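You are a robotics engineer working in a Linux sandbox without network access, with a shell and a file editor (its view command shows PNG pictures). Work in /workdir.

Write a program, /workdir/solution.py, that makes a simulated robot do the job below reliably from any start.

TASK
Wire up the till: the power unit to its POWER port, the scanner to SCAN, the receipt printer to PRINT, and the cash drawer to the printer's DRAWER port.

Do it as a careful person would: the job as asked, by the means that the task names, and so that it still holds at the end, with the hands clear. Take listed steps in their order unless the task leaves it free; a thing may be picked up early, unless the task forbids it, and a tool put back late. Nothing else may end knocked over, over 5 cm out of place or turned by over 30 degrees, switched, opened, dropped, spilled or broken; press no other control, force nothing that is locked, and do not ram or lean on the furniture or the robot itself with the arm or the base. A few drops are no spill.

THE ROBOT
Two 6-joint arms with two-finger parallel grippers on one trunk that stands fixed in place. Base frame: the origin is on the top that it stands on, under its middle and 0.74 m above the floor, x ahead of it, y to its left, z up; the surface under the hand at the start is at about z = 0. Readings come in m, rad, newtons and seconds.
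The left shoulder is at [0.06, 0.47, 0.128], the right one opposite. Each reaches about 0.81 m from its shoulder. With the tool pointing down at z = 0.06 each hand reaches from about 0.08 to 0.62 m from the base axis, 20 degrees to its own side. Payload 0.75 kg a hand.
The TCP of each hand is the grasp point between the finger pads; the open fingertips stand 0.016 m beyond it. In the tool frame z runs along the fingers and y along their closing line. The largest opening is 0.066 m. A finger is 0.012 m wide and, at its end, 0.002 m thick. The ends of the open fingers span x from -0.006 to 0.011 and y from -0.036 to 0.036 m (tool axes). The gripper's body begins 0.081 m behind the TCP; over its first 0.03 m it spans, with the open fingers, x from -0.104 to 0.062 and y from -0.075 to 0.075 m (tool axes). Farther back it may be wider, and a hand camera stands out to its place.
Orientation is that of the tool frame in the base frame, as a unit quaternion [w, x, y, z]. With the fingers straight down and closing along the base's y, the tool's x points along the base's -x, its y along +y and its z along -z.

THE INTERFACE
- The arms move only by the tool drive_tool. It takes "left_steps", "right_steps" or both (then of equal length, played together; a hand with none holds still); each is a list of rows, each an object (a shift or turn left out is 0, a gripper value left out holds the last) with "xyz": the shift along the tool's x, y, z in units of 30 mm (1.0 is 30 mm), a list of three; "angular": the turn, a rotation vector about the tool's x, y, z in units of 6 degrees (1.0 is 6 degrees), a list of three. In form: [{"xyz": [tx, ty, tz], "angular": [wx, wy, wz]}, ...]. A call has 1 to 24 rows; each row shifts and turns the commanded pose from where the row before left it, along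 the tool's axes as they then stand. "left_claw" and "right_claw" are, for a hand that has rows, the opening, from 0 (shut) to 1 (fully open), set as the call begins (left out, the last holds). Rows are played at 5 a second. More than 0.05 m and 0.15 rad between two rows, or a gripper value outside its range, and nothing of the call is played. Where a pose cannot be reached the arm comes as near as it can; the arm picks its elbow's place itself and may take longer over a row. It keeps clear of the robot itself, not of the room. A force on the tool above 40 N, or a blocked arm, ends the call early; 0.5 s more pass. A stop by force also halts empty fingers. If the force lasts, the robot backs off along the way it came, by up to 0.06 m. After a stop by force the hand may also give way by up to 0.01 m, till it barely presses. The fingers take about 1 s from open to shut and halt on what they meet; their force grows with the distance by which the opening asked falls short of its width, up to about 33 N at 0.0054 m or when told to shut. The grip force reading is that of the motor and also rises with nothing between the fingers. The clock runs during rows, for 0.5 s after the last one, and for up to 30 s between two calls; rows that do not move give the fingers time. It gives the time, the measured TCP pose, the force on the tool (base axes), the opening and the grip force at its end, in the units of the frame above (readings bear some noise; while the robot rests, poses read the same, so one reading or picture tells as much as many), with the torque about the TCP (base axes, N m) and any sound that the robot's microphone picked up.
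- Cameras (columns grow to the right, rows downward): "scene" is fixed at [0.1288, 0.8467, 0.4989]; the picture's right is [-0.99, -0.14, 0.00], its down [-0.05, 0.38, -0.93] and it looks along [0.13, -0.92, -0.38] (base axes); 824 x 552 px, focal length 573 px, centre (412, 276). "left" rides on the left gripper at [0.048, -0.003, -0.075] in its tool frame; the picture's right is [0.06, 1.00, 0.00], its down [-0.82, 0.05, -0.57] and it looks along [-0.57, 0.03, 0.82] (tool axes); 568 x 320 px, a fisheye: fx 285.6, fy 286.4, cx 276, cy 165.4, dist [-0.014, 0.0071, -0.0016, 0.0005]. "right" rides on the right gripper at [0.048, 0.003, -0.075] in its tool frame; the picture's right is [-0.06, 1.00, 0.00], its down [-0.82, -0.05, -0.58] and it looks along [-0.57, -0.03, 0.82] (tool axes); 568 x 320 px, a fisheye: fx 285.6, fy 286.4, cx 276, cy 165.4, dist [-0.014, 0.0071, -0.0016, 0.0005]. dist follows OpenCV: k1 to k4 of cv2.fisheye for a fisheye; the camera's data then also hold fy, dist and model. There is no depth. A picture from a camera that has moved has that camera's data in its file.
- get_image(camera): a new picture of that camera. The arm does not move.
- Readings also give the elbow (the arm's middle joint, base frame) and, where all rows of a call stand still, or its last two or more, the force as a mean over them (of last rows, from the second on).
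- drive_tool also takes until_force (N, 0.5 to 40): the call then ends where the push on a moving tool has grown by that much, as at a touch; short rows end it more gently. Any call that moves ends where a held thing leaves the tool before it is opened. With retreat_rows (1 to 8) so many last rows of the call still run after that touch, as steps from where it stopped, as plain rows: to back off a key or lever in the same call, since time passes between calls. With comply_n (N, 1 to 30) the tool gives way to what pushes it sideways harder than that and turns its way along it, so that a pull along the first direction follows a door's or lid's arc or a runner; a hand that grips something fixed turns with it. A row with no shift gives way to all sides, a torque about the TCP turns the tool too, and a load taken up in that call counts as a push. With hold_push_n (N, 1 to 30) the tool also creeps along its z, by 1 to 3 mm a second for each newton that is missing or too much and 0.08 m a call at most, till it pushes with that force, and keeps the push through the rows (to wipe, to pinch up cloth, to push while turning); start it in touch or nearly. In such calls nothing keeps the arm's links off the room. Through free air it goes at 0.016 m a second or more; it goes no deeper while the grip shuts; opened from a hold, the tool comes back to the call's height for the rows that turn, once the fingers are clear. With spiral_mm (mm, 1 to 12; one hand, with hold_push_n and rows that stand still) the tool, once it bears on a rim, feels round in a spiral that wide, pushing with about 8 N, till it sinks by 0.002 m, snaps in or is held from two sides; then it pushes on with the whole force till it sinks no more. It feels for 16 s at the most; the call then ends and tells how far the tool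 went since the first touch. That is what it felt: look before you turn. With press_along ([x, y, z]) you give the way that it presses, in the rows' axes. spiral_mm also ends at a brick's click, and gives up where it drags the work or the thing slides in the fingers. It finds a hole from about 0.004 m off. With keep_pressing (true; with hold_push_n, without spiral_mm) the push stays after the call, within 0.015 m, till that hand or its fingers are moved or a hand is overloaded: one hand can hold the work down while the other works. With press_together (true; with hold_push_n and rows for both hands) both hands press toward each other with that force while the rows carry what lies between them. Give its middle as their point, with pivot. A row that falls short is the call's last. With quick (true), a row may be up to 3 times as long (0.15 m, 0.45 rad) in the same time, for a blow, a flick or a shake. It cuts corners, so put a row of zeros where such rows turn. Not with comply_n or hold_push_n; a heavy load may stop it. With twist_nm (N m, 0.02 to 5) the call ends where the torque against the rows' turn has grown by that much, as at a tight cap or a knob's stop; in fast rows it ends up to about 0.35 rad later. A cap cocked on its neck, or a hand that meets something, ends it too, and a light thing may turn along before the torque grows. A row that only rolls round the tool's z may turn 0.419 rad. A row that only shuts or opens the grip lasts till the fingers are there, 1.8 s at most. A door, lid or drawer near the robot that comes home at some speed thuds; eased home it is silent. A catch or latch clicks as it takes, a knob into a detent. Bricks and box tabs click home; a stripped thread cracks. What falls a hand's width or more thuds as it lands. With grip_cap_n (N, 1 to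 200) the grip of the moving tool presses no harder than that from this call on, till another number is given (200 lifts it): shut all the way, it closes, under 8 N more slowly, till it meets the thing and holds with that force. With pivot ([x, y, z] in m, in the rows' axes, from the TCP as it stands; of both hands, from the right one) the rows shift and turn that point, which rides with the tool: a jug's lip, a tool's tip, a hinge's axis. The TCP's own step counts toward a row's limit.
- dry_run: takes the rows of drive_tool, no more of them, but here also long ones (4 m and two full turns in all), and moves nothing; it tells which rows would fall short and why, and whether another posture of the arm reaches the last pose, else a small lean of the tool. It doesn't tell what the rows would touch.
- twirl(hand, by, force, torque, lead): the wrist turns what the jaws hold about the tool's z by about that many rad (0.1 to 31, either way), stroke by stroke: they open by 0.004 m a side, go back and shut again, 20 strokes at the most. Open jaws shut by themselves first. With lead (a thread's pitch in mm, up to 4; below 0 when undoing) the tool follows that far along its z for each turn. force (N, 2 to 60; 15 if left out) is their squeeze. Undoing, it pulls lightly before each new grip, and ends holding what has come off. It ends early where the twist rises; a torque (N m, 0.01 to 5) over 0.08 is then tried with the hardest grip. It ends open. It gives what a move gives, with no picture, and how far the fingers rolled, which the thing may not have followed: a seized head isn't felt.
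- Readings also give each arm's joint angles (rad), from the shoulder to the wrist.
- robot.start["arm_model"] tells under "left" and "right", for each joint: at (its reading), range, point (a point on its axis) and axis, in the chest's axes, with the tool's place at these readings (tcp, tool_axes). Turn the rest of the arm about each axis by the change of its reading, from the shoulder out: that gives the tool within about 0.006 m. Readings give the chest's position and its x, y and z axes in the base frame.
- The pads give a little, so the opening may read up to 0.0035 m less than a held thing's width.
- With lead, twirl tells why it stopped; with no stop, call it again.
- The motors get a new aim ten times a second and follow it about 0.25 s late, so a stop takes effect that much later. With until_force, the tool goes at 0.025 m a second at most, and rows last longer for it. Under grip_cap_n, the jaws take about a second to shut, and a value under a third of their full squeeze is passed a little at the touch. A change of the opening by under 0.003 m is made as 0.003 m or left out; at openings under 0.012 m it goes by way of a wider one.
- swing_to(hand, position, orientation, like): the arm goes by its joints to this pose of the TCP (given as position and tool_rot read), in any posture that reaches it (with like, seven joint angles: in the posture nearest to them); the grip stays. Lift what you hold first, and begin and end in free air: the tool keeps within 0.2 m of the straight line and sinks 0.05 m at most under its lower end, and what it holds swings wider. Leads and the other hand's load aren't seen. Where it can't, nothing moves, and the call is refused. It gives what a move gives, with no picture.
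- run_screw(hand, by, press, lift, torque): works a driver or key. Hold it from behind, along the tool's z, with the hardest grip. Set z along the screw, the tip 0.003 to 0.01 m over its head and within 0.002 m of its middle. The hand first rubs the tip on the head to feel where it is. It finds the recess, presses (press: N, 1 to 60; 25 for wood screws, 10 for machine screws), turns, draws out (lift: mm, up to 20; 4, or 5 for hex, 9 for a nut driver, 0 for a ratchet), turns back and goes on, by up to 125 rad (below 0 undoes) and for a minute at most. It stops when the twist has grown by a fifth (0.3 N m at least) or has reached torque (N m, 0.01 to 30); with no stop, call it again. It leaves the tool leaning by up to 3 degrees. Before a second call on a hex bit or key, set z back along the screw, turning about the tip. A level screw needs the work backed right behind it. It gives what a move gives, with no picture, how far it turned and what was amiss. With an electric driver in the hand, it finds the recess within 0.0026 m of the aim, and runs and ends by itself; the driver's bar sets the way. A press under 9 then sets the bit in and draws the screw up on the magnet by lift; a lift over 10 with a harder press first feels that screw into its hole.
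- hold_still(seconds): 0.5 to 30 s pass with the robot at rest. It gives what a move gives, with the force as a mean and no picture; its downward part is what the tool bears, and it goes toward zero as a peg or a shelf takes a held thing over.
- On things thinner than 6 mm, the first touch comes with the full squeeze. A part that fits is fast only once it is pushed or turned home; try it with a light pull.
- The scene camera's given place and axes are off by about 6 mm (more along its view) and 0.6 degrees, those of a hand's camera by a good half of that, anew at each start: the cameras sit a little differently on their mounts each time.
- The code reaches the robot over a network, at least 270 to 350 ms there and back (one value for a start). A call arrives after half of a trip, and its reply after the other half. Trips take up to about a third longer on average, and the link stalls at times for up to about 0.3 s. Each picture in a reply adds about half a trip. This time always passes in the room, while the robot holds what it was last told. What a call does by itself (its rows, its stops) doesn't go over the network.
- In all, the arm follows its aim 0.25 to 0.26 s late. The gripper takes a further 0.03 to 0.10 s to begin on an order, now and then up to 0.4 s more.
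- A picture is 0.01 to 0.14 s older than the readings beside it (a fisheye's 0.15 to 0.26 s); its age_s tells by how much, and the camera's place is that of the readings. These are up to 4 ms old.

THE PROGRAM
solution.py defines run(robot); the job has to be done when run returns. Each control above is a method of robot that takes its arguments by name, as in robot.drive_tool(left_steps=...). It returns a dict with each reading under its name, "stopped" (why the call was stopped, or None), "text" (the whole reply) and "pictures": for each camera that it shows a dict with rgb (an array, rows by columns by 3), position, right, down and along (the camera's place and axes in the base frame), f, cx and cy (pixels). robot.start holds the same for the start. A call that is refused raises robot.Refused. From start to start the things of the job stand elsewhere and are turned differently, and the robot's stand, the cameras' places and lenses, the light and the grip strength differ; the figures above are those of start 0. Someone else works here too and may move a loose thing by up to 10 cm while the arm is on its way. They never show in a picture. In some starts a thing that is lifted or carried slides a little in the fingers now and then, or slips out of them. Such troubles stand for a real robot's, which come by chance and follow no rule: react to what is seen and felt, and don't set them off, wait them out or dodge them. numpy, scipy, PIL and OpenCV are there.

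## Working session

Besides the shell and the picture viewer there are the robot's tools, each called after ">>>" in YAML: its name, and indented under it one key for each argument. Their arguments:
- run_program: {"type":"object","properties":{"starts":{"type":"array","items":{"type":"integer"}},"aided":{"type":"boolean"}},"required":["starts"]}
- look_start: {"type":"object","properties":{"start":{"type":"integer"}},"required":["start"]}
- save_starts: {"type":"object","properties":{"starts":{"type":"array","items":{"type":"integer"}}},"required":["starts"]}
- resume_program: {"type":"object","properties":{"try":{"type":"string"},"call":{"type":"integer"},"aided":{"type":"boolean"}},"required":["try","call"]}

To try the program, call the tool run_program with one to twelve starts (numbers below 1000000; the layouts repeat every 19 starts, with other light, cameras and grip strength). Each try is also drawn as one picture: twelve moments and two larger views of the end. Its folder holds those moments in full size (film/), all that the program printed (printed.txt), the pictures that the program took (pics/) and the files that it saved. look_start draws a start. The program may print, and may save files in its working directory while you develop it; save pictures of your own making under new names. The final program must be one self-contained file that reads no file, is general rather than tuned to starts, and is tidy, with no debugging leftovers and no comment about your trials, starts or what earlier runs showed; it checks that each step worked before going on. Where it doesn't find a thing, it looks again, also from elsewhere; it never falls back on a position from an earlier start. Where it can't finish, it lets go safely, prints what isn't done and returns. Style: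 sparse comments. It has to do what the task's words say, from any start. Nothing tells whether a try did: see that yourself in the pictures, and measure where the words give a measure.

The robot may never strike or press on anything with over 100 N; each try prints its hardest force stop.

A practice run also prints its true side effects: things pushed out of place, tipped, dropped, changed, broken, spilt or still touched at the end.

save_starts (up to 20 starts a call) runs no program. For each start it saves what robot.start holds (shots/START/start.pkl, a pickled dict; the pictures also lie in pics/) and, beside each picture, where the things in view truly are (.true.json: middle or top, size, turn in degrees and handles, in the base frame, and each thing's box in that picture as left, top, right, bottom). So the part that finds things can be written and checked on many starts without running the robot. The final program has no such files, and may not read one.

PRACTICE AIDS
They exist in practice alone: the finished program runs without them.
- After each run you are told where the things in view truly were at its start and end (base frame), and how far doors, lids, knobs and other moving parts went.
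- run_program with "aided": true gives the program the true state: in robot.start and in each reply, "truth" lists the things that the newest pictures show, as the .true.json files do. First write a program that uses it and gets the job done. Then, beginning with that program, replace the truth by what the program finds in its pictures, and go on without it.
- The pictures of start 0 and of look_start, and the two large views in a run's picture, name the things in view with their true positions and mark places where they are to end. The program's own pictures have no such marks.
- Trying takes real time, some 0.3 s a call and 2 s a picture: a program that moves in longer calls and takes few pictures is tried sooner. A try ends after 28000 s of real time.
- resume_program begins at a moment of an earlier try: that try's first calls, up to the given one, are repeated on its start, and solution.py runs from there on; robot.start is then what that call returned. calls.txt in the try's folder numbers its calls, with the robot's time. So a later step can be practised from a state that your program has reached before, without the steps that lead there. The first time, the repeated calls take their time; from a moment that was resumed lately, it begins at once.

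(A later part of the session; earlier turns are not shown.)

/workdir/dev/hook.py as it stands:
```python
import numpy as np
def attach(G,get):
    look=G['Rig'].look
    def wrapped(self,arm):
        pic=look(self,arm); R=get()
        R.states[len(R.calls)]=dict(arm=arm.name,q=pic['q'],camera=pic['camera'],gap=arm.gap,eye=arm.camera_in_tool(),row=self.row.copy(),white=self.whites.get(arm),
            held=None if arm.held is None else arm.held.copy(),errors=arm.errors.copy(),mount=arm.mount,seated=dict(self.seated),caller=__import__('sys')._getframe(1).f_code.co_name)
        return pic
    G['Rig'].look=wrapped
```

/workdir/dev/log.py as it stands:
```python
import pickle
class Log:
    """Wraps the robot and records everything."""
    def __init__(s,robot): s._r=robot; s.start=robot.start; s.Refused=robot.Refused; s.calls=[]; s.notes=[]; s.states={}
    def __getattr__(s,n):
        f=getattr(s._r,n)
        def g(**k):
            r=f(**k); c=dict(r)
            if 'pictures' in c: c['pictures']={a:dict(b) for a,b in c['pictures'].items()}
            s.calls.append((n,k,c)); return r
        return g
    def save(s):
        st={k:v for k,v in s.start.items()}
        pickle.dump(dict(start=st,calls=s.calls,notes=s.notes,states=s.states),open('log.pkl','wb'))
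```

```bash
cd /workdir; cat src/f_job.py
```

```text
# ---------------------------------------------------------------- the job
LEADS = (('red', 'OUT', 'POWER'), ('blue', 'SCANNER', 'SCAN'), ('black', 'PRINTER', 'PRINT'), ('yellow', 'LOCK', 'DRAWER'))
PINCH = np.array([0.004, 0, 0.011])
TETHER = 0.38
# What moving a plug aside, and pulling it free, cost on the scale of the grasps.
DETOUR, PULL = 5, 8.5
SLIDES = [frame(rot(1, pitch), (x, 0, 0)) for x in (0, 0.005, -0.005) for pitch in (0, 0.25, -0.25)]
PATCH = [v.ravel() for v in np.meshgrid(*[np.linspace(-1, 1, 11)] * 2)]
HOME = {colour: length + 0.001 for colour, length in TIP.items()}


def grasp_pose(plug, along, skew, tilt, lean, gap, height):
    """The tool pinching a lying plug `along` from its middle, with the fingertips `height` over its underside."""
    M = tool_pose(0, 0, 0, heading(plug) + skew, tilt, lean)
    lowest = apply(M, [(0.0105, side * (gap / 2 + 0.001), 0.016) for side in (1, -1)])[:, 2].min()
    place = apply(plug, (along, 0, 0))
    z = max(place[2] - LYING, 0) + height - lowest
    M[:3, 3] = *(place - apply(M, PINCH))[:2], z
    return M


def squared(held):
    """A plug's pose in the tool once the pads have lined it up."""
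    x = held[:3, 0] * [1, 0, 1]
    x /= norm(x)
    return frame(np.c_[x, (0, 1, 0), np.cross(x, (0, 1, 0))], held[:3, 3] * [1, 0, 1])


class Job(Rig):

    def __init__(self, robot):
        super().__init__(robot)
        self.pictures = []
        self.tried = []
        self.random = np.random.default_rng(0)

    def seat(self, port, colour, depth=None):
        """The pose of a plug whose tip is `depth` inside a port, or fully home."""
        return self.port(port) @ shift((HOME[colour] if depth is None else depth) - TIP[colour] - BODY[0] / 2)

    # ---- finding

    def scan(self, arm, colour, expected=None):
        """Takes a picture and returns the loose plugs of a colour in it."""
        pic = self.look(arm)
        for port, each in self.seated.items():
            pic['free'] &= 1 - silhouette(pic, self.seat(port, each), 1.25 * BOX)
        pic['plugs'] = {c: find_plugs(pic, c, self.row[0, 3] - 0.003, expected if c == colour else None) for c in TIP}
        self.pictures.append(pic)
        return pic['plugs'][colour]

    def search(self, colour, y, wanted):
        """Looks over the counter, beginning round y, until so many loose plugs of a colour are seen."""
        front, plugs = self.row[0, 3], []
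        views = [(front - 0.10, y, 0.22, 0), (front - 0.2, y, 0.22, 0), (front - 0.10, y - 0.15, 0.2, 0),
                 (front - 0.10, y + 0.15, 0.2, 0), (0.1, y, 0.22, 0)]
        views += [(x, across, 0.17, yaw) for across in sorted(np.arange(-0.4, 0.45, 0.16), key=lambda v: abs(v - y))
                  for x, yaw in ((front - 0.08, 90 * np.sign(-across)), (0.16, 0), (front - 0.06, 0))]
        for x, across, z, yaw in views:
            across = np.clip(across, -0.36, 0.36) + self.random.uniform(-0.01, 0.01)
            arms = self.arms if across > 0 else self.arms[::-1]
            arm = next((a for a in arms for tilt, drop in ((0, 0), (0, 0.06), (15, 0.08))
                        if self.travel(a, tool_pose(x, across, z - drop, yaw, tilt))), None)
            if arm:
                for M in self.scan(arm, colour):
                    plugs = [P for P in plugs if norm(P[:3, 3] - M[:3, 3]) > 0.016] + [M]
            if len(plugs) >= wanted:
                break
        return plugs

    def hover(self, arm, place, distances):
        """Brings the camera over a place, facing along it if it can."""
        views = itertools.product((0, 15, 30), (0, 20, -20, 45, -45, 90, -90), distances)
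        return any(self.travel(arm, tool_pose(*place[:3, 3], heading(place) + turn, tilt) @ shift(z=-distance))
                   for tilt, turn, distance in sorted(views, key=lambda v: v[0] / 15 + abs(v[1]) / 25 + abs(v[2] - distances[0]) * 20))

    def inspect(self, arm, colour, plug):
        """Looks at a plug from close above and returns its pose."""
        if not self.hover(arm, plug, (0.09, 0.12)):
            raise Trouble('no close look at the plug')
        found = min(self.scan(arm, colour, plug), key=lambda M: norm(M[:3, 3] - plug[:3, 3]), default=None)
        if found is None or norm(found[:3, 3] - plug[:3, 3]) > 0.13:
            raise Trouble('the plug is not where it was seen')
        return found

    def sampler(self, measure):
        """A function that reads a measure of the latest pictures at points in the room."""
        layers = [(pic, inv(pic['camera']), measure(pic)) for pic in self.pictures[-4:]]

        def read(points):
            values = np.full(len(points), 0.1)
            for pic, to_camera, layer in layers:
                uv = project(pic, apply(to_camera, points))[None]
                seen = sample(pic['free'], uv, cv2.INTER_NEAREST)[0] > 0
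                values[seen] = sample(layer, uv)[0, seen]
            return values

        return read

    def crowding(self, plug, colour, whole_lead=False):
        """A function that tells how much of some points is covered by anything but this plug (or its lead)."""
        def others(pic):
            own = silhouette(pic, plug, 1.15 * BOX, BOX * (1, 0.5, 0.6) - (0.028, 0, 0.001)) | whole_lead
            nose = silhouette(pic, plug, BOX * (0.6, 1, 0.9) + (0.023, 0, 0))
            return np.max([lead_cover(pic, c) * (1 - (own * (c == colour) | nose * (c in (colour, 'black')))) for c in TIP], 0)

        read, neighbours = self.sampler(others), []
        for c, M in [(c, M) for pic in self.pictures[-4:] for c in TIP for M in pic['plugs'][c]]:
            if c != colour or norm(M[:3, 3] - plug[:3, 3]) > 0.016:
                neighbours = [P for P in neighbours if norm(P[:3, 3] - M[:3, 3]) > 0.014] + [M]

        def covered(points):
            values = read(points)
            for M in neighbours:
                x, y, _ = apply(inv(M), points).T
                values[(abs(x - 0.004) < 0.026) & (abs(y) < 0.009)] = 3
            return values.mean()

        return covered

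    def trace(self, colour, plug):
        """Follows the cable behind a plug: the length up to, and a level frame at, each place where it shows."""
        read = self.sampler(lambda pic: lead_cover(pic, colour))
        site = frame(rot(2, np.radians(heading(plug))), (*plug[:2, 3], CABLE)) @ shift(-0.03)
        piece = np.outer(np.linspace(-0.002, -0.016, 8), [1, 0, 0])
        for length in np.arange(0.04, 0.165, 0.01):
            bend = max(np.radians(np.arange(-30, 31, 5)), key=lambda a: read(apply(site @ frame(rot(2, a)), piece)).mean() - 0.2 * abs(a))
            site = site @ frame(rot(2, bend)) @ shift(-0.01)
            if read(apply(site, piece + (0.009, 0, 0))).mean() > 0.6:
                yield length, site

    # ---- planning

    def port_path(self, arm, colour, port, held):
        """The arm's joints in front of a port and at it, if it can put a plug in that it holds so."""
        path = [arm.joints_for(self.seat(port, colour, depth) @ inv(held)) for depth in (-0.022, HOME[colour])]
        if all(q is not None for q in path) and self.is_clear(arm, path, 0.028, 0.0025, 0.005):
            return path
        return None

    def carry_legs(self, arm, start, end):
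        """The legs of a low move between two tool poses that keeps off the devices, or None."""
        a, b = tool_numbers(start), tool_numbers(end)
        ways = itertools.product((0.06, 0.09, 0.04, 0.12, 0.02), (0.02, 0.045, 0.07, 0), (0.5, 0, 1))
        asked = 0
        for back, rise, late in sorted(ways, key=lambda way: abs(way[0] - 0.07) + 2 * (way[1] or 0.1) + 0.05 * abs(way[2] - 0.5)):
            x, z = self.row[0, 3] - back, max(a[2], b[2]) + rise
            over_a, over_b = np.r_[min(a[0], x), a[1], z, a[3:]], np.r_[min(b[0], x), b[1], z, b[3:]]
            turn = [] if late == 0.5 else [np.r_[over_b[:3], a[3:]] if late else np.r_[over_a[:3], b[3:]]]
            stops, legs = [a, over_a, *turn, over_b, b], []
            for A, B in zip(stops, stops[1:]):
                legs.append(arm.line(tool_pose(*A), tool_pose(*B), 0.014))
                if not self.is_clear(arm, legs[-1], 0.018, 0 if A is a else 0.004 if B is b or not rise else 0.01, -0.002):
                    break
            else:
                if self.accepts(arm, sum(legs, [])):
                    return legs
                asked += 1
                if asked == 4:
                    break
        return None

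    def wariness(self, grasp):
        """The cost of a grasp for being like ones that were tried before."""
        return sum(2 / (1 + norm(to_vector(inv(F) @ grasp) / np.repeat((0.008, 0.2), 3)) ** 2) for F in self.tried)

    def approach(self, arm, grasp, width):
        """The arm's joints on the way down to a grasp and up again, if it keeps clear."""
        path = [arm.joints_for(M) for M in (grasp @ shift(z=-0.045), grasp @ shift(z=-0.02), grasp, shift(z=0.03) @ grasp)]
        return path if all(q is not None for q in path) and self.is_clear(arm, path, width, 0.006, -1) else None

    def grasps(self, arm, colour, plug, port, covered):
        """Ways to take a plug, best first: (cost, tool pose, opening, joints). With no port, just to move it."""
        alongs = (-0.003, 0.001, -0.008) if port else (-0.003, 0.007, -0.009)
        tilts = (32, 24, 40, 16) if port else (20, 35, 5, -15)
        skews = (0, 12, -12, 24, -24) + (() if port else (38, -38))
        failed = sum(norm(F[:2, 3] - plug[:2, 3]) < 0.025 for F in self.tried)
        choices = []
        for along, skew in itertools.product(alongs, skews):
            width = 0.027 + 0.0003 * abs(skew)
            M, (x, y) = plug @ frame(rot(2, np.radians(skew)), (along, 0, 0)), PATCH
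            between = covered(apply(M, np.c_[0.012 * x + 0.003, 0.007 * y, 0 * x + 0.008]))
            beside = max(covered(apply(M, np.c_[0.008 * x - 0.001, side * width / 2 + 0.005 * y, 0 * x - 0.003])) for side in (1, -1))
            for tilt, lean in itertools.product(tilts, (0, 8, -8, 16, -16, 24, -24)):
                M = grasp_pose(plug, along, skew, tilt, lean, width, 0.0042 if beside > 0.1 else 0.002)
                cost = abs(along - alongs[0]) * 120 + abs(skew) / 14 + abs(lean) / 8 + abs(tilt - tilts[0]) / 12
                choices.append((cost + 7 * beside + 40 * between + 2 * failed + self.wariness(M), M, width))
        for cost, M, width in sorted(choices, key=lambda choice: choice[0]):
            path = self.approach(arm, M, width)
            if path and port:
                goal = self.port_path(arm, colour, port, squared(inv(M) @ plug))
                path = goal and abs(goal[0][5] - path[2][5]) < 3.6 and path + goal
            if path:
                yield cost, M, width, path

    def pinches(self, arm, colour, plug, covered):
        """Ways to take the cable behind a plug, best first: (length of cable, its frame, tool pose, opening)."""
        choices = []
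        for (length, site), skew in itertools.product(self.trace(colour, plug), (0, 20, -20, 40, -40, 55, -55)):
            width, (x, y) = 0.018 + 0.0002 * abs(skew), PATCH
            crowd = covered(apply(site @ frame(rot(2, np.radians(skew))), np.c_[0.01 * x, (width / 2 + 0.004) * y, 0 * x]))
            for tilt, lean in itertools.product((10, 25, -10, 35), (0, 8, -8, 16, -16)):
                M = grasp_pose(site, 0, skew, tilt, lean, width, -0.0005)
                cost = 20 * length + abs(skew) / 25 + abs(lean) / 6 + abs(tilt - 10) / 20 + 25 * crowd + 2 * self.wariness(M)
                choices.append((cost, length, site, M, width))
        for cost, length, site, M, width in sorted(choices, key=lambda choice: choice[0]):
            if self.approach(arm, M, width):
                note('pinch', cost, length, site[:3, 3] * 1000, heading(site), tool_numbers(M)[3:])
                yield length, site, M, width

    def best_grasp(self, arm, colour, plug, port, covered):
        """The best grasp that the arm can get to and go on from: (cost, tool pose, opening)."""
        for cost, M, width, path in itertools.islice(self.grasps(arm, colour, plug, port, covered), 60):
            if not self.accepts(arm, path) or not self.route(arm, M @ shift(z=-0.045), width):
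                continue
            end = self.seat(port, colour, -0.022) @ inv(squared(inv(M) @ plug)) if port else shift(-0.02, 0, 0.02) @ M
            if self.carry_legs(arm, shift(z=0.02) @ M, end):
                return cost, M, width
        return np.inf, None, None

    # ---- handling

    def grip(self, arm, grasp):
        """Goes down from above a grasp and closes the fingers. Returns where the tool then was."""
        self.pictures = []
        self.tried.append(grasp)
        self.glide(arm, grasp @ shift(z=-0.024))
        self.glide(arm, grasp @ shift(z=-0.009))
        for _ in range(2):
            self.creep(arm, (grasp - arm.tool())[:3, 3])
            note('descent', (arm.tool() - grasp)[:3, 3] * 1000, arm.force)
            if not 0.001 < arm.tool()[2, 3] - grasp[2, 3] < 0.0045:
                break
        reached = arm.tool()
        if norm((reached - grasp)[:3, 3]) > 0.0055 or reached[2, 3] - grasp[2, 3] > 0.0045:
            raise Trouble('the fingers did not get down')
        self.play(arm, [], 0, rest=5)
        note('gap', arm.gap)
        return reached

    def take(self, arm, plug, grasp):
        arm.held = squared(inv(self.grip(arm, grasp)) @ plug)
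        if arm.gap < 0.003:
            raise Trouble('the fingers missed the plug')

    def pick(self, arm, colour, plug, grasp, width):
        """Takes a lying plug and lifts it a little."""
        if not self.travel(arm, grasp @ shift(z=-0.045), width):
            raise Trouble('no way to the plug')
        seen, share = fit_lying(self.look(arm), colour, plug)
        moved = to_vector(inv(plug) @ seen)
        note('hover', moved * 1000, share)
        if share < 0.3 or norm(moved[:2]) > 0.007 or abs(moved[5]) > 0.2:
            raise Trouble('the plug has moved')
        self.take(arm, seen, shift(*(seen - plug)[:2, 3]) @ grasp)
        self.glide(arm, shift(z=0.02) @ arm.tool())

    def refit_held(self, arm, colour, pic):
        """Measures how the plug sits in the fingers, where it may have slid. Returns how much of its outline fits."""
        if arm.gap < 0.012:
            raise Trouble('the plug has slipped')
        eye = arm.camera_in_tool()
        guess = inv(eye) @ arm.held
        M, count, _ = fit_outline(pic, guess, (0.001, 0.001, 0.001, 0.01, 0.02, 0.004), plug_outline, colour, (6, 4, 2, 2))
        fits = [fit_outline(pic, guess @ slide, (0.003, 0.001, 0.002, 0.03, 0.08, 0.01), plug_outline, colour, (10, 6, 3, 2, 2))
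                for slide in SLIDES]
        slid = max(fits, key=lambda fit: fit[1] - 1000 * norm((fit[0] - guess)[:3, 3]))
        note('held', False, arm.gap, 'wide', to_vector(inv(guess) @ slid[0]) * 1000, *slid[1:], 'near', to_vector(inv(guess) @ M) * 1000, count, 0)
        if slid[1] >= count + 9:
            M, count, _ = slid
< truncated lines 271-316 >
...tip is, in the port's frame."""
        pic = self.look(arm)
        self.refit_held(arm, colour, pic)
        camera = inv(self.row) @ pic['camera']
        fit = locate_camera(pic, camera, 6, (0.002, 0.005))
        if fit:
            note('face', to_vector(inv(camera) @ fit[0]) * 1000, fit[2])
            camera = fit[0]
        return inv(self.port(port)) @ self.row @ camera @ inv(arm.camera_in_tool()) @ arm.held @ shift(BODY[0] / 2 + TIP[colour])

    def tracker(self, arm, colour, port):
        """Looks at the held plug and returns a function that gives its tip's pose from the joint readings."""
        in_tool = inv(arm.tool()) @ self.port(port) @ self.tip_pose(arm, colour, port)
        return lambda: inv(self.port(port)) @ arm.tool() @ in_tool

    def align(self, arm, colour, port, offset):
        """Brings the tip just before the hole and returns its tracker."""
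        for depth in (-0.012, -0.005):
            tip = self.tracker(arm, colour, port)
            note('tip', to_vector(tip()) * 1000)
            move = self.port(port) @ shift(depth, *offset) @ inv(self.port(port) @ tip())
            self.glide(arm, move @ arm.tool(), step=0.003)
        tip = self.tracker(arm, colour, port)
        for attempt in range(6):
            note('tip', to_vector(tip()) * 1000)
            miss = np.r_[-0.001, offset] - tip()[:3, 3]
            if miss[0] < 0.002 and norm(miss[1:]) < 0.0007 + 0.0001 * attempt:
                break
            self.creep(arm, miss * (1, 0.7, 0.7), 0.02 * (miss[0] < 1.5 * norm(miss[1:])))
        return tip

    def press(self, arm, colour, port, tip):
        """Pushes the plug along the port's axis, harder step by step, till it snaps in. Returns whether it is in."""
        aim, q, first = arm.aim, arm.q, tip()
        axes, rates = self.port(port)[:3, :3], arm.rates(arm.q)
        lever = (self.port(port) @ first - arm.tool())[:3, 3]
        load = rates.T @ np.r_[axes[:, 0], np.cross(lever, axes[:, 0])] / STIFFNESS
        roll, yaw = (np.linalg.solve(rates, np.r_[np.cross(lever, w), w]) for w in np.radians(axes.T[::2]))
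        rocking = np.repeat([roll + yaw, -roll - yaw, yaw - roll, roll - yaw], 2, 0)
        # The shoulder gives way, and the arm counts as blocked if it lags by more.
        most = min(28, 0.118 / abs(load).max())
        depths, side, self.snapped = [first[0, 3]], np.zeros(3), False
        for force, rock in ((0, 0), (6, 0), (11, 0), (16, 0), (20, 0.7), (24, 1), (28, 1.5), (28, 2), (28, 2), (36, 2)):
            force = min(force, most * max(1, force / 28))
            reach = max(depths[-1], 0.004) - depths[0]
            goal = aim + np.linalg.solve(rates, np.r_[axes @ (side + (reach, 0, 0)), 0, 0, 0]) + force * load
            aims = [(arm.aim + goal) / 2] + (list(goal + rock * rocking) if rock else []) + [goal]
            try:
                self.play(arm, aims)
            except Trouble:
                note('stop', force, tip()[:3, 3] * 1000, self.snapped)
                return self.snapped or tip()[0, 3] > 0.006
            now = tip()[:3, 3]
            note('press', force, now * 1000, arm.force, self.snapped)
            depths.append(now[0])
            if force < 1:
                first[1:3, 3] = now[1:]
            else:
                side[1:] -= 0.7 * (now - first[:3, 3])[1:]
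            missed = (force > 10 and now[0] < 0.0033) or (force > 15 and now[0] < min(0.0055, depths[1] + 0.0012))
            if self.snapped or missed or -arm.force @ axes[:, 0] > 32 or now[0] > HOME[colour] + 0.004:
                break
        self.play(arm, list(np.linspace(arm.aim, arm.q + aim - q, 3)[1:]))
        return self.snapped or depths[-1] > 0.006

    def insert(self, arm, colour, port):
        """Puts the held plug into a port and lets go of it."""
        self.carry(arm, self.seat(port, colour, -0.022))
        for offset in np.array([(0, 0), (0, 0), (0, 1.5), (0, -1.5)]) / 1000:
            tip = self.align(arm, colour, port, offset)
            if self.press(arm, colour, port, tip):
                return self.release(arm)
            self.glide(arm, shift(-0.022 - tip()[0, 3]) @ arm.tool())
        raise Trouble('the plug did not find the hole')

    def look_at_port(self, arm, colour, port):
        """Sees from above how far the plug in a port is short of home; None if there is no plug."""
        seat = self.seat(port, colour)
        for back, tilt in ((0.012, 12), (0.03, 25), (0.04, 35)):
            if self.travel(arm, shift(-back) @ tool_pose(*seat[:3, 3], 0, tilt) @ shift(z=-0.055), 0.04):
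                pic = self.look(arm)
                fit = locate_camera(pic, inv(self.row) @ pic['camera'], 6, (0.002, 0.005))
                camera = self.row @ fit[0] if fit else pic['camera']
                fits = [fit_outline(pic, inv(camera) @ seat @ shift(-out), (0.003, 0.001, 0.0005, 0.01, 0.03, 0.03),
                                    plug_outline, colour, (6, 4, 3, 2)) for out in (0, 0.004, 0.008)]
                M, count, share = max(fits, key=lambda fit: fit[1])
                note('home', port, to_vector(inv(seat) @ camera @ M) * 1000, count, share)
                if share > 0.45:
                    return -(inv(seat) @ camera @ M)[0, 3]
        return None

    def confirm(self, arm, colour, port):
        """Makes sure that the plug in a port is home; if it is not, takes it afresh and pushes again."""
        self.seated.pop(port, None)
        for attempt in range(5):
            short = self.look_at_port(arm, colour, port)
            if short is None:
                break
            if short < 0.0014 + 0.0003 * attempt:
                self.seated[port] = colour
                return
            plug = self.seat(port, colour) @ shift(-short)
            grasp = grasp_pose(plug, -0.003, 0, 32, 0, 0.027, 0.002)
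            arms = sorted(self.arms, key=lambda a: abs(a.shoulder[1] - plug[1, 3]) + 0.04 * (a is arm))
            arm = next((a for a in arms if self.travel(a, grasp @ shift(z=-0.045), 0.027)), None)
            if arm is None:
                break
            self.take(arm, plug, grasp)
            if attempt < 4:
                self.press(arm, colour, port, self.tracker(arm, colour, port))
                self.release(arm)
        raise Trouble(f'no plug is home in {port}')

    def good_spots(self, colour, port, spots, covered):
        """Of some (cost, pose) for a plug, those from which it can be taken to its port, best first."""
        anchors = [self.seat(p, c)[:3, 3] for p, c in self.seated.items() if c == colour]
        patch = np.c_[0.028 * PATCH[0] + 0.003, 0.024 * PATCH[1], 0 * PATCH[0] - 0.004]
        spots = [(cost + 25 * covered(apply(M, patch)), M) for cost, M in spots
                 if M[0, 3] < self.row[0, 3] - 0.07 and all(norm(M[:3, 3] - a) < TETHER for a in anchors)]
        return (M for _, M in sorted(spots, key=lambda spot: spot[0]) if self.is_handy(colour, M, port))

    def move_aside(self, arm, colour, plug, port, grasp, width):
        """Lays a plug down where it can be taken for its port. Returns whether there was such a place."""
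        held = squared(inv(grasp) @ plug)
        turns = np.array((0, 25, -25, -50, -90)) * np.sign(heading(plug))
        spots = [(10 * np.hypot(x, y) + abs(turn) / 40, frame(rot(2, np.radians(heading(plug) + turn)), (*plug[:2, 3] + (x, y), LYING)))
                 for x, y, turn in itertools.product(np.arange(-0.09, 0.16, 0.03), np.arange(-0.18, 0.19, 0.03), turns)
                 if np.hypot(x, y) > 0.04]
        for spot in self.good_spots(colour, port, spots, self.crowding(plug, colour)):
            q = arm.joints_for(spot @ inv(held))
            if (q is not None and self.is_clear(arm, [q], width, 0.008, -1)
                    and self.carry_legs(arm, shift(z=0.02) @ grasp, shift(z=0.012) @ spot @ inv(held))):
                note('aside', spot[:3, 3] * 1000, heading(spot))
                self.pick(arm, colour, plug, grasp, width)
                self.carry(arm, shift(z=0.012) @ spot)
                self.let_go(arm)
                return True
        return False

    def pull_free(self, arm, colour, plug, port):
        """Draws a plug into the open by its cable. Returns whether there was a way to."""
        if self.hover(arm, plug @ shift(-0.08), (0.12, 0.15, 0.09)):
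            self.scan(arm, colour)
        covered = self.crowding(plug, colour, whole_lead=True)
        for length, site, grasp, width in itertools.islice(self.pinches(arm, colour, plug, covered), 25):
            x, y, _ = plug[:3, 3] - site[:3, 3]
            spots = [(12 * distance + abs(turn), frame(rot(2, np.arctan2(y, x) + turn), (*plug[:2, 3], LYING)) @ shift(-distance))
                     for turn in np.radians(np.arange(-60, 61, 15)) for distance in np.arange(0.05, 0.16, 0.02)]
            for spot in itertools.islice(self.good_spots(colour, port, spots, covered), 12):
                step = apply(spot, (-length, 0, 0))[:2] - site[:2, 3]
                path = arm.line(shift(z=0.008) @ grasp, shift(*step, 0.008) @ grasp, 0.01)
                if self.is_clear(arm, path, width, 0.005, 0) and self.accepts(arm, path) and self.travel(arm, grasp @ shift(z=-0.045), width):
                    note('pull', spot[:3, 3] * 1000, heading(spot))
                    self.grip(arm, grasp)
                    self.glide(arm, shift(z=0.008) @ grasp)
                    self.glide(arm, shift(*step, 0.008) @ grasp)
                    note('gap', arm.gap)
                    self.release(arm)
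                    return True
        return False

    def is_handy(self, colour, plug, port):
        """Whether an arm could take a plug lying so with a plain grasp and put it into the port."""
        for arm, tilt in itertools.product(self.arms, (32, 24)):
            grasp = grasp_pose(plug, -0.003, 0, tilt, 0, 0.027, 0.002)
            q = arm.joints_for(grasp)
            if q is not None and np.all(self.clearance(arm, q, 0.027) > (0.008, -1, 0.045)):
                if self.port_path(arm, colour, port, squared(inv(grasp) @ plug)):
                    return True
        return False

    def choose_end(self, colour, ports):
        """Finds the loose ends of a lead and picks the easiest: (arm, plug, port)."""
        ports = sorted(ports, key=lambda p: -PORTS[p][0])
        plugs = sorted(self.search(colour, np.mean([self.port(p)[1, 3] for p in ports]), len(ports)), key=lambda M: -M[1, 3])
        if not plugs:
            raise Trouble(f'no loose {colour} plug was found')
        if len(plugs) >= len(ports) == 2:
            pairs = [(plugs[0], ports[0]), (plugs[-1], ports[1])]
        else:
            pairs = [(M, ports[0 if heading(M) > 0 else -1]) for M in plugs]
        options = []
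        for (plug, port), arm in itertools.product(pairs, self.arms):
            covered = self.crowding(plug, colour)
            cost = next(self.grasps(arm, colour, plug, port, covered), (np.inf,))[0]
            if cost > DETOUR:
                cost = min(cost, DETOUR + next(self.grasps(arm, colour, plug, None, covered), (np.inf,))[0], PULL + 2)
            reach = norm(plug[:3, 3] - arm.shoulder) + 4 * abs(self.port(port)[1, 3] - arm.shoulder[1])
            # A lead that is pushed rather than pulled can roll its other plug over.
            pushed = max(norm((M - plug)[:2, 3]) - norm((M - self.port(port))[:2, 3]) for M, _ in pairs)
            options.append((cost + 2 * reach + 25 * max(pushed, 0), arm, plug, port))
        note('options', [(round(c, 1), a.name[0], M[:2, 3].round(3).tolist(), round(heading(M)), p) for c, a, M, p in options])
        return min(options, key=lambda option: option[0])[1:]

    def connect_end(self, colour, ports):
        """One attempt at one loose end of a lead; a plug that lies awkwardly is only moved into the open."""
        arm, plug, port = self.choose_end(colour, ports)
        plug = self.inspect(arm, colour, plug)
        covered = self.crowding(plug, colour)
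        cost, grasp, width = self.best_grasp(arm, colour, plug, port, covered)
        note('grasp', colour, port, arm.name, plug[:3, 3] * 1000, heading(plug), cost, None if grasp is None else tool_numbers(grasp)[3:])
        if cost > DETOUR:
            extra, *other = self.best_grasp(arm, colour, plug, None, covered)
            note('detour', extra)
            if min(cost, DETOUR + extra) > PULL and any(self.pull_free(a, colour, plug, port) for a in (arm, self.other(arm))):
                return
            if DETOUR + extra < cost and self.move_aside(arm, colour, plug, port, *other):
                return
        if grasp is None:
            raise Trouble('the plug cannot be taken')
        self.pick(arm, colour, plug, grasp, width)
        self.check_hold(arm, colour)
        try:
            self.insert(arm, colour, port)
        except Trouble as trouble:
            note('TROUBLE', trouble)
            self.recover()
        self.confirm(arm, colour, port)
        self.tried = []

    def connect(self, colour, *ports):
        self.tried = []
        for _ in range(12):
            missing = [p for p in ports if p not in self.seated]
            if not missing:
                return
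            try:
                self.connect_end(colour, missing)
            except Trouble as trouble:
                note('TROUBLE', trouble)
                self.recover()

    def recover(self):
        for arm in self.arms:
            if arm.held is not None or arm.tool()[2, 3] < 0.045:
                for step in (self.let_go, self.release):
                    try:
                        step(arm)
                        break
                    except Trouble:
                        continue

    def check_all(self):
        """Looks at every plug once more; those that have come out count as loose again."""
        for port in [port for port in PORTS if port in self.seated]:
            try:
                self.confirm(self.left if self.port(port)[1, 3] > 0.04 else self.right, self.seated[port], port)
            except Trouble as trouble:
                note('TROUBLE', trouble)
                self.recover()


def run(robot):
    job = Job(robot)
    try:
        for arm in (job.right, job.left):
            job.calibrate(arm)
        note('calib', job.row[:3, 3] * 1000, [(a.errors * 1000).round() for a in job.arms], [a.eye for a in job.arms])
        for _ in range(3):
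            for lead in LEADS:
                job.connect(*lead)
            job.check_all()
            if len(job.seated) == len(PORTS):
                break
    except Trouble as trouble:
        print('Stopped:', trouble)
    for arm in job.arms:
        try:
            job.park(arm)
        except Trouble as trouble:
            print(f'The {arm.name} arm is not parked: {trouble}')
    missing = [port for _, *ports in LEADS for port in ports if port not in job.seated]
    print('Not plugged in: ' + ', '.join(missing) if missing else 'All four leads are plugged in.')
```

```bash
cd /workdir; sed -n 268,320p src/f_job.py; cat dev/stub.py
```

```text
        note('held', False, arm.gap, 'wide', to_vector(inv(guess) @ slid[0]) * 1000, *slid[1:], 'near', to_vector(inv(guess) @ M) * 1000, count, 0)
        if slid[1] >= count + 9:
            M, count, _ = slid
            note('slid', to_vector(inv(guess) @ M) * 1000, count)
        if count >= 15:
            arm.held = eye @ M
        return count

    def check_hold(self, arm, colour):
        """Makes sure that the fingers hold the plug and no other lead with it."""
        pic = self.look(arm)
        count = self.refit_held(arm, colour, pic)
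        between = silhouette(pic, pic['camera'] @ inv(arm.camera_in_tool()) @ arm.held, BOX * (0.8, 0.8, 0.8)) & pic['free']
        foreign = np.max([lead_cover(pic, c) for c in TIP if c != colour], 0)[between > 0].sum() / (between.sum() + 1)
        note('hold', count, foreign, arm.gap)
        if count < 17 or foreign > 0.06 or arm.gap > 0.0162 + 0.0002 * len(self.tried):
            raise Trouble('the fingers do not hold the plug alone and squarely')

    def carry(self, arm, goal):
        """Brings the held plug to the pose `goal`."""
        legs = self.carry_legs(arm, arm.tool(arm.aim), goal @ inv(arm.held))
        if legs is None:
            raise Trouble('no way to carry the plug')
        for leg in legs:
            self.play(arm, leg, rest=0)
            if arm.gap < 0.003:
                raise Trouble('the plug has slipped out')

    def let_go(self, arm):
        """Sets down what the hand holds, opens it and draws it back."""
        if arm.held is not None and arm.gap > 0.003:
            tip = apply(arm.tool() @ arm.held, (0.03, 0, 0))
            if tip[0] > self.row[0, 3] - 0.015:
                self.glide(arm, shift(self.row[0, 3] - 0.02 - tip[0]) @ arm.tool())
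            lowest = min(apply(arm.tool() @ arm.held, HULL)[:, 2].min(), self.clearance(arm, arm.q, arm.gap)[1])
            self.glide(arm, shift(z=0.002 - lowest) @ arm.tool())
        self.release(arm)

    def release(self, arm):
        arm.held = None
        self.pictures = []
        self.play(arm, [], 0.027, rest=3)
        for away in (arm.tool() @ shift(z=-0.045), shift(z=0.04) @ arm.tool(), shift(-0.02, 0, 0.02) @ arm.tool()):
            path = arm.line(arm.tool(), away, 0.012)
            if self.is_clear(arm, path, 0.027, min(0.003, self.clearance(arm, arm.q, 0.027)[0] - 0.001), -1):
                return self.play(arm, path)

    def tip_pose(self, arm, colour, port):
        """Sees where the held plug's tip is, in the port's frame."""
        pic = self.look(arm)
        self.refit_held(arm, colour, pic)
        camera = inv(self.row) @ pic['camera']
        fit = locate_camera(pic, camera, 6, (0.002, 0.005))
import sys,time,traceback; sys.path.insert(0,'/workdir/dev')
from log import Log
import numpy as np
np.set_printoptions(suppress=True,precision=1,linewidth=200,legacy='1.25')
R=None; N=[0]
class Abort(BaseException): pass
def note(*a):
    s=f'[{len(R.calls)}] '+' '.join(('%.4g'%x if isinstance(x,float) else str(x)) for x in a); R.notes.append(s)
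    if a[0]=='TROUBLE':
        print(s[:90]); N[0]+=1
        if N[0]>=LIMIT: raise Abort()
_G={'note':note}
exec(compile(SOURCE,'job','exec'),_G)
import hook; hook.attach(_G,lambda:R)
def run(robot):
    global R; R=Log(robot); t=time.process_time(); t0=time.time(); N[0]=0
    try: _G['run'](R)
    except Abort: print('aborted')
    finally:
        R.save(); open('notes.txt','w').write('\n'.join(R.notes)+'\n'); print('cpu',round(time.process_time()-t),'real',round(time.time()-t0))
```

```bash
cd /workdir; cat src/e_rig.py src/d_arm.py
```

```text
# ---------------------------------------------------------------- moving and looking
# What stands on the counter, in the row frame (mm): x from, x to, y from, y to, height.
FURNITURE = np.array([
    (0, 130, 270, 350, 82), (0, 100, 153, 237, 80), (14, 90, 163, 227, 168),
    (0, 250, -110, 110, 78), (95, 250, -135, 135, 335),
    (0, 180, -275, -145, 96), (15, 160, -267, -153, 118), (0, 300, -498, -312, 92),
    (65, 400, 345, 700, 330), (-400, 400, 505, 800, 90), (-900, 900, -900, -670, 2000)]) / 1000
MAST = np.array([(0, 0, 0), (-0.27, 0, 0.5)])
PARKED = {'left': (0.23, 0.42, 0.24, -20), 'right': (0.30, -0.45, 0.22, 0)}
# Views of the faces for learning an arm's errors: row x and y, height, yaw, tilt, lean.
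SURVEY = {
    'left': [(-0.10, -0.06, 0.08, -25, 25, 10), (-0.10, 0, 0.08, 25, 40, 0), (-0.12, 0, 0.10, 65, 25, 0),
             (-0.09, 0.195, 0.08, 15, 35, -15), (-0.07, 0.29, 0.08, 0, 22, 0), (-0.12, 0.15, 0.10, -65, 25, 0)],
    'right': [(-0.10, -0.03, 0.08, 25, 40, 0), (-0.12, -0.2, 0.10, 65, 25, 0), (-0.08, -0.177, 0.07, 0, 35, 15),
              (-0.06, -0.34, 0.07, 0, 35, 0), (-0.10, -0.243, 0.08, -20, 25, -15), (-0.12, -0.2, 0.10, -65, 25, 0)]}


class Trouble(Exception):
    """A step did not work."""


class Rig:
    """Both arms in front of the devices: safe moves, pictures, and calibration."""

    def __init__(self, robot):
        self.robot = robot
        self.left, self.right = self.arms = Arm('left', robot.start), Arm('right', robot.start)
        self.row = shift(0.28, 0.075, PORT_HEIGHT)
        self.views = []
        self.whites = {}
        self.seated = {}
        self.snapped = False

    def other(self, arm):
        return self.left if arm is self.right else self.right

    def port(self, name):
        return self.row @ shift(y=PORTS[name][0] / 1000)

    def clearance(self, arm, q, gap):
        """The arm's distance from the furniture, the hand's height, and its distance from the robot's body."""
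        centres, radii = arm.shape(q, gap)
        x, y, _ = apply(inv(self.row), centres).T[:, :, None]
        plugs = [(-0.042, 0, PORTS[port][0] / 1000 - 0.009, PORTS[port][0] / 1000 + 0.009, 0.04) for port in self.seated]
        x0, x1, y0, y1, top = np.vstack([FURNITURE, *plugs]).T
        out = np.stack([np.maximum(x0 - x, x - x1), np.maximum(y0 - y, y - y1), centres[:, 2:] - top])
        room = (norm(np.maximum(out, 0), axis=0) + np.minimum(out.max(0), 0)).min(1) - radii
        hand = centres[radii == 0]
        base = norm(hand - np.minimum(arm.shoulder, hand * [0, 0, 1] + [9, 9, 0]), axis=1).min() - 0.085
        mast = norm(centres - np.outer(np.clip(centres @ MAST[1] / (MAST[1] @ MAST[1]), 0, 1), MAST[1]), axis=1) - radii
        return np.array([room.min(), hand[:, 2].min(), min(base, mast.min() - 0.03)])

    def is_clear(self, arm, path, gap, room, floor):
        return path is not None and all(np.all(self.clearance(arm, q, gap) > (room, floor, 0)) for q in path)

    def accepts(self, arm, path):
        """Whether the robot itself would take this path; it is asked only near its own body."""
        if min(self.clearance(arm, q, OPEN)[2] for q in path) > 0.06:
            return True
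        path = arm.swing(arm.aim, path[0]) + list(path)
        path = [path[round(i)] for i in np.linspace(len(path) - 1, 0, min(len(path), 24))[::-1]]
        try:
            return 'fall short' not in self.robot.dry_run(**{arm.name + '_steps': arm.rows(arm.aim, path)})['text']
        except self.robot.Refused:
            return False

    def play(self, arm, aims, gap=None, rest=1):
        """Sends the arm through these joint aims."""
        aims = [q for a, b in zip([arm.aim] + aims, aims) for q in arm.swing(a, b)] + [(aims or [arm.aim])[-1]] * rest
        for i in range(0, len(aims), 24):
            order = {arm.name + '_steps': arm.rows(arm.aim, aims[i:i + 24])}
            if gap is not None:
                order[arm.name + '_claw'] = gap / OPEN
            try:
                reply = self.robot.drive_tool(**order)
            except self.robot.Refused as refusal:
                raise Trouble(f'a move was refused: {refusal}')
            self.snapped |= 'snap' in reply['text']
            band = arm.sticking()
            for q in aims[i:i + 24]:
                arm.slack, arm.aim = np.clip(arm.slack + q - arm.aim, -band, band), q
            for each in self.arms:
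                each.read(reply)
            if reply['stopped'] or 'out of reach' in reply['text']:
                for each in self.arms if reply['stopped'] else [arm]:
                    each.aim, each.slack = each.q.copy(), np.zeros(6)
                raise Trouble(reply['stopped'] or 'a pose was out of reach')

    def glide(self, arm, goal, step=0.008):
        """A short straight move that allows for the joints' sticking."""
        path = arm.line(arm.tool(), goal, step)
        if path is None:
            raise Trouble('a pose was out of reach')
        change = path[-1] - arm.q
        loosen = (arm.sticking() * np.sign(change) - arm.slack) * np.clip(abs(change) / 0.012, 0, 1)
        self.play(arm, [arm.aim + loosen + q - arm.q for q in path])

    def creep(self, arm, step, run_up=0.0):
        """Shifts the aim slowly; a run-up from behind first takes up the joints' sticking."""
        M = arm.forward(arm.aim)
        if run_up:
            poses = [shift(*step) @ shift(-run_up * part) @ M for part in (1, 1, 0.72, 0.5, 0.32, 0.18, 0.09, 0.04, 0)]
        else:
            poses = [shift(*step * part) @ M for part in (0.45, 0.75, 0.92, 1)]
        aims = [arm.inverse(P) for P in poses]
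        if any(q is None for q in aims):
            raise Trouble('a pose was out of reach')
        self.play(arm, aims, rest=0)

    def route(self, arm, goal, gap=OPEN):
        """The legs of a free move to the tool pose `goal`, or None."""
        def escapes(q):
            found = [(0, [q])]
            for x, z in ((0, 0.05), (-0.05, 0.05), (0, 0.12), (-0.07, 0.12), (0, 0.2)):
                via = arm.joints_for(shift(x, 0, z) @ arm.tool(q))
                if via is not None and abs(via - q).max() < 1.5:
                    found.append((np.hypot(x, z), [q, via]))
            return found

        end = arm.joints_for(goal)
        if end is None or not self.is_clear(arm, [end], gap, 0.004, 0.005):
            return None
        least = np.minimum(self.clearance(arm, arm.aim, gap), self.clearance(arm, end, gap)) - 0.002
        least = np.minimum(least, (0.018, 0.05, 0.01))
        hub = arm.joints_for(tool_pose(0.24, -0.14 * arm.side, 0.16, 30 * arm.side, 10))
        choices = [(a + b + c, up + middle + down[::-1]) for a, up in escapes(arm.aim) for b, down in escapes(end)
                   for c, middle in ((0, []), (0.3, [hub]))]
        asked = 0
        for _, stops in sorted(choices, key=lambda choice: choice[0]):
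            legs = [arm.swing(a, b) for a, b in zip(stops, stops[1:])]
            if all(np.all(self.clearance(arm, q, gap) > least) for leg in legs for q in leg):
                if self.accepts(arm, sum(legs, [])):
                    return legs
                asked += 1
                if asked == 3:
                    break
        return None

    def travel(self, arm, goal, gap=OPEN):
        """Parks the other arm and makes a free move if there is a way."""
        self.park(self.other(arm))
        legs = self.route(arm, goal, gap)
        if legs is None:
            return False
        if arm.gap > gap + 0.002:
            self.play(arm, [], gap, rest=3)
        for leg in legs:
            self.play(arm, leg, gap if leg is legs[-1] else None, rest=leg is legs[-1])
        if arm.gap < gap - 0.002:
            self.play(arm, [], gap, rest=3)
        return True

    def park(self, arm):
        goal = tool_pose(*PARKED[arm.name])
        if norm(arm.tool()[:3, 3] - goal[:3, 3]) > 0.04:
            for leg in self.route(arm, goal) or []:
                self.play(arm, leg, rest=0)

    def look(self, arm):
        pic = dict(self.robot.get_image(camera=arm.name)['pictures'][arm.name])
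        q = arm.inverse(camera_pose(pic) @ inv(arm.mount))
        pic['q'] = arm.q if q is None else q
        pic['camera'] = arm.camera(pic['q'], arm.errors)
        pic['gray'] = pic['rgb'][..., :2].astype('f4').mean(-1)
        pic['free'] = 1 - finger_mask(pic, arm.camera_in_tool(), arm.gap)
        uv, seen = from_above(pic, np.arange(0.05, self.row[0, 3] - 0.01, 0.005), np.arange(-0.45, 0.45, 0.005), 0)
        counter = sample(pic['rgb'], uv)[seen].astype('f4')
        if len(counter) > 200:
            self.whites[arm] = np.median(counter[counter.sum(1) >= np.median(counter.sum(1))], 0)
        white = self.whites.get(arm, np.percentile(pic['rgb'], 85, axis=(0, 1)))
        pic['balanced'] = blur(pic['rgb'] * (170 / white).astype('f4'), 0.6)
        return pic

    def learn(self, arm=None, pic=None, fit=None):
        """Adds a view of the faces, and fits the row's place and the arms' errors to all views."""
        if fit:
            spread = 2 * inv(fit[1] + np.diag(np.repeat([0.02, 0.06], 3) ** -2.0))
            spread += np.diag(np.repeat([0.0007, 0.003], 3) ** 2)
            self.views.append((arm, pic['q'], fit[0], np.linalg.cholesky(inv(spread)).T))

        def unpack(v):
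            return frame(rot(2, v[3]), v[:3]), {self.left: v[4:16], self.right: v[16:]}

        def misses(v):
            row, errors = unpack(v)
            out = [weight @ to_vector(inv(row @ seen) @ a.camera(q, errors[a])) for a, q, seen, weight in self.views]
            out += [(errors[a][6:9] - a.eye) / 0.0007 for a in self.arms if a.eye is not None]
            out.append((v - np.r_[0.35, 0.05, PORT_HEIGHT, np.zeros(25)]) / np.r_[1, 1, 0.0005, 0.005, ERROR_SPREAD, ERROR_SPREAD])
            return np.concatenate(out)

        v, n = np.r_[self.row[:3, 3], np.radians(heading(self.row)), self.left.errors, self.right.errors], 6 * len(self.views)
        for turn in range(6):
            r, J = jacobian(misses, v)
            w = np.ones(len(r))
            if turn > 1:
                w[:n] = np.repeat((1 + (r[:n].reshape(-1, 6) ** 2).sum(1) / 25) ** -0.5, 6)
            v = v - np.linalg.lstsq(J * w[:, None], r * w, rcond=None)[0]
        note('learn', (r[:n].reshape(-1, 6) ** 2).sum(1).round(), v[:4] * 1000)
        self.row, errors = unpack(v)
        for each in self.arms:
            each.errors = errors[each]

    def find_eye(self, arm, pics):
        """Measures where the camera sits against the open fingers, which stay dark in all pictures."""
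        brightest = np.sort([pic['balanced'].mean(-1) for pic in pics], 0)[-2 if len(pics) > 5 else -1]
        points, tangents = [], []
        for side in (1, -1):
            corners = finger_outline(side, OPEN)
            for k, span in enumerate(((0.62, 0.97, 14), (0.15, 0.85, 8), (0.04, 0.3, 14))):
                points += list(corners[k] + np.outer(np.linspace(*span), corners[k + 1] - corners[k]))
                tangents += [side * (corners[k + 1] - corners[k])] * span[2]
        points, tangents = np.array(points), np.array(tangents)
        M, _, share = fit_outline(dict(pics[0], balanced=np.dstack([brightest] * 3)), inv(arm.mount),
                                  (0.004, 0.004, 0.004, 0.002, 0.002, 0.002),
                                  lambda pic, M: (points, *with_normals(pic, M, points, tangents)), 'black', (24, 12, 6, 3, 2))
        if share > 0.7:
            arm.eye = to_vector(inv(arm.mount) @ inv(M))[:3]
            self.learn()

    def calibrate(self, arm):
        """Finds the till with this arm's camera, then learns the arm's errors from several views."""
        for y, z, yaw in ((0.08, 0.14, 5), (0.02, 0.12, 0), (0.13, 0.12, 0), (0.05, 0.17, 15), (-0.05, 0.13, 10)):
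            if self.travel(arm, tool_pose(0.2, y - 0.04 * arm.side, z, yaw * arm.side, 25)):
                pic = self.look(arm)
                fit = search_till(pic, pic['camera'])
                if fit and fit[2] >= 18:
                    break
        else:
            raise Trouble('the till was not found')
        self.learn(arm, pic, fit)
        pics = [pic]
        for x, y, z, *angles in SURVEY[arm.name]:
            if self.travel(arm, tool_pose(self.row[0, 3] + x, self.row[1, 3] + y, z, *angles)):
                pics.append(self.look(arm))
                fit = locate_camera(pics[-1], inv(self.row) @ pics[-1]['camera'], 20, (0.02, 0.06))
                if fit and fit[2] >= 14:
                    self.learn(arm, pics[-1], fit)
        self.find_eye(arm, pics)


# ---------------------------------------------------------------- the arms
UPPER_ARM, FOREARM, HAND = np.array([0.05955, 0, 0.3]), 0.3, 0.1997
JOINT_LOW = np.array([-3.0, -1.75, 0.5, -2.95, 0.2, -2.98])
JOINT_HIGH = np.array([3.0, 1.18, 3.03, 2.95, 2.13, 2.98])
STIFFNESS = np.array([65, 250, 200, 70, 100, 50.0])
ERROR_SPREAD = np.array([15, 10, 10, 50, 20, 60, 3.5, 3.5, 3.5, 4, 4, 4]) / 1000
OPEN = 0.066

# Outline of the hand in tool axes (mm); the fingers' y is counted from their inner face.
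FINGER = np.array([(-4, 2, 16), (8, 2, 16), (-11, 8, 0), (14, 8, 0), (-17, 14, -15), (20, 14, -15),
                   (-24, 20, -28), (26, 20, -28), (0, 22, -30), (-30, 26, -42), (32, 26, -42), (0, 27, -45),
                   (-22, 28, -60), (22, 28, -60)]) / 1000
PALM = np.array([(x, y, z) for y in range(-76, 77, 19) for x, z in ((-30, -100), (30, -100), (-20, -80), (20, -80))]
                + [(x, y, -80) for y in (-76, 76) for x in (-10, 0, 10)]
                + [(x, y, z) for y in (-22, 0, 22) for x, z in ((-112, -122), (-104, -108), (-95, -95), (-62, -110))]
                + [(55, 0, -75), (63, 0, -87)] + [(x, 0, z) for x in (-10, 10) for z in (0, -12, -24)]) / 1000


class Arm:
    """Kinematics of one arm, with what has been learnt of its errors."""

    def __init__(self, name, start):
        self.name = name
        self.side = 1 if name == 'right' else -1
        self.shoulder = np.array([0.06, -0.47 * self.side, 0.128])
        self.errors = np.zeros(12)
        self.read(start)
        self.aim = self.q.copy()
        self.slack = np.zeros(6)
        self.mount = inv(self.forward(self.q)) @ camera_pose(start['pictures'][name])
        self.eye = None
        self.held = None

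    def read(self, reply):
        R = Rotation.from_quat(np.roll(reply[self.name + '_tool_rot'], -1)).as_matrix()
        self.q = self.inverse(frame(R, reply[self.name + '_position']))
        if self.q is None:
            self.q = np.delete(reply[self.name + '_joint angles'], 2)
        self.force = np.array(reply[self.name + '_ft_force'])
        self.gap = reply[self.name + '_finger_gap']

    def links(self, q):
        upper = rot(2, self.side * q[0]) @ rot(1, q[1])
        fore = upper @ rot(1, q[2])
        elbow = self.shoulder + upper @ UPPER_ARM
        wrist = elbow + FOREARM * fore[:, 2]
        R = fore @ rot(2, self.side * q[3]) @ rot(1, q[4]) @ rot(2, self.side * q[5])
        return frame(R, wrist + HAND * R[:, 2]), wrist, elbow, self.shoulder + UPPER_ARM[2] * upper[:, 2]

    def forward(self, q):
        return self.links(q)[0]

    def inverse(self, M):
        w = M[:3, 3] - HAND * M[:3, 2] - self.shoulder
        r, d, upper = np.hypot(w[0], w[1]), norm(w), norm(UPPER_ARM)
        cosine = (upper ** 2 + d ** 2 - FOREARM ** 2) / (2 * upper * d)
        if abs(cosine) > 1:
            return None
        azimuth, a = np.arctan2(w[1], w[0]), np.arctan2(r, w[2]) - np.arccos(cosine)
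        lift = a - np.arctan2(UPPER_ARM[0], UPPER_ARM[2])
        fore = np.arctan2(r - upper * np.sin(a), w[2] - upper * np.cos(a))
        W = (rot(2, azimuth) @ rot(1, fore)).T @ M[:3, :3]
        return np.array([self.side * azimuth, lift, fore - lift, self.side * np.arctan2(W[1, 2], W[0, 2]),
                         np.arccos(np.clip(W[2, 2], -1, 1)), self.side * np.arctan2(W[2, 1], -W[2, 0])])

    def tool(self, q=None):
        """Where the tool truly is, now or at other joint readings."""
        return self.forward((self.q if q is None else q) + self.errors[:6])

    def camera(self, q, errors):
        return self.forward(q + errors[:6]) @ self.mount @ from_vector(errors[6:])

    def camera_in_tool(self):
        return self.mount @ from_vector(self.errors[6:])

    def rates(self, q):
        """The tool's shift and turn in base axes for each joint."""
        back = frame(self.forward(q)[:3, :3].T)
        return jacobian(lambda v: to_vector(self.forward(v) @ back), q)[1]

    def sticking(self):
        """How far each joint's aim can run ahead before the joint follows."""
        return np.array([4, 2 + 20 * norm((self.links(self.q)[1] - self.shoulder)[:2]), 7, 2.5, 2.2, 4]) / 1000

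    def joints_for(self, M):
        """The joint readings that truly put the tool at M, or None."""
        q = self.inverse(M)
        if q is not None:
            q = q - self.errors[:6]
            if np.all(q > JOINT_LOW) and np.all(q < JOINT_HIGH):
                return q
        return None

    def line(self, start, goal, step):
        """Joint readings along a straight move of the tool, or None."""
        a, b = tool_numbers(start), tool_numbers(goal)
        count = int(max(norm(b[:3] - a[:3]) / step, norm(b[3:] - a[3:]) / (220 * step))) + 1
        path = [self.joints_for(tool_pose(*n)) for n in np.linspace(a, b, count + 1)]
        if any(q is None for q in path) or abs(np.diff(path, axis=0)).max() > 0.6:
            return None
        return path[1:]

    def swing(self, a, b):
        """Joint readings evenly between a and b, close enough to be rows."""
        poses = [self.forward(q) for q in np.linspace(a, b, 7)]
        steps = np.array([to_vector(inv(A) @ B) for A, B in zip(poses, poses[1:])])
        count = int(6 * max(norm(steps[:, :3], axis=1).max() / 0.035, norm(steps[:, 3:], axis=1).max() / 0.13)) + 1
        return list(np.linspace(a, b, count + 1)[1:])

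    def rows(self, start, path):
        poses = [self.forward(q) for q in [start] + list(path)]
        steps = [to_vector(inv(A) @ B) for A, B in zip(poses, poses[1:])]
        return [{'xyz': list(v[:3] / 0.03), 'angular': list(v[3:] / np.radians(6))} for v in steps]

    def shape(self, q, gap):
        """Balls that cover the arm: centres and radii. The hand's outline comes first."""
        M, wrist, elbow, top = self.links(q + self.errors[:6])
        finger = FINGER + [0, gap / 2, 0]
        hand = apply(M, np.vstack([finger, finger * [1, -1, 1], PALM]))
        fore = np.vstack([apply(M, [(0, 0, -0.125), (0, 0, -0.165)]), np.linspace(wrist, elbow, 7)])
        across = 0.045 * rot(2, self.side * q[0])[:, 1]
        beam = [top + across, top - across, elbow + across, elbow - across]
        return np.vstack([hand, fore, beam]), np.r_[np.zeros(len(hand)), np.full(len(fore), 0.037), np.full(4, 0.013)]
```

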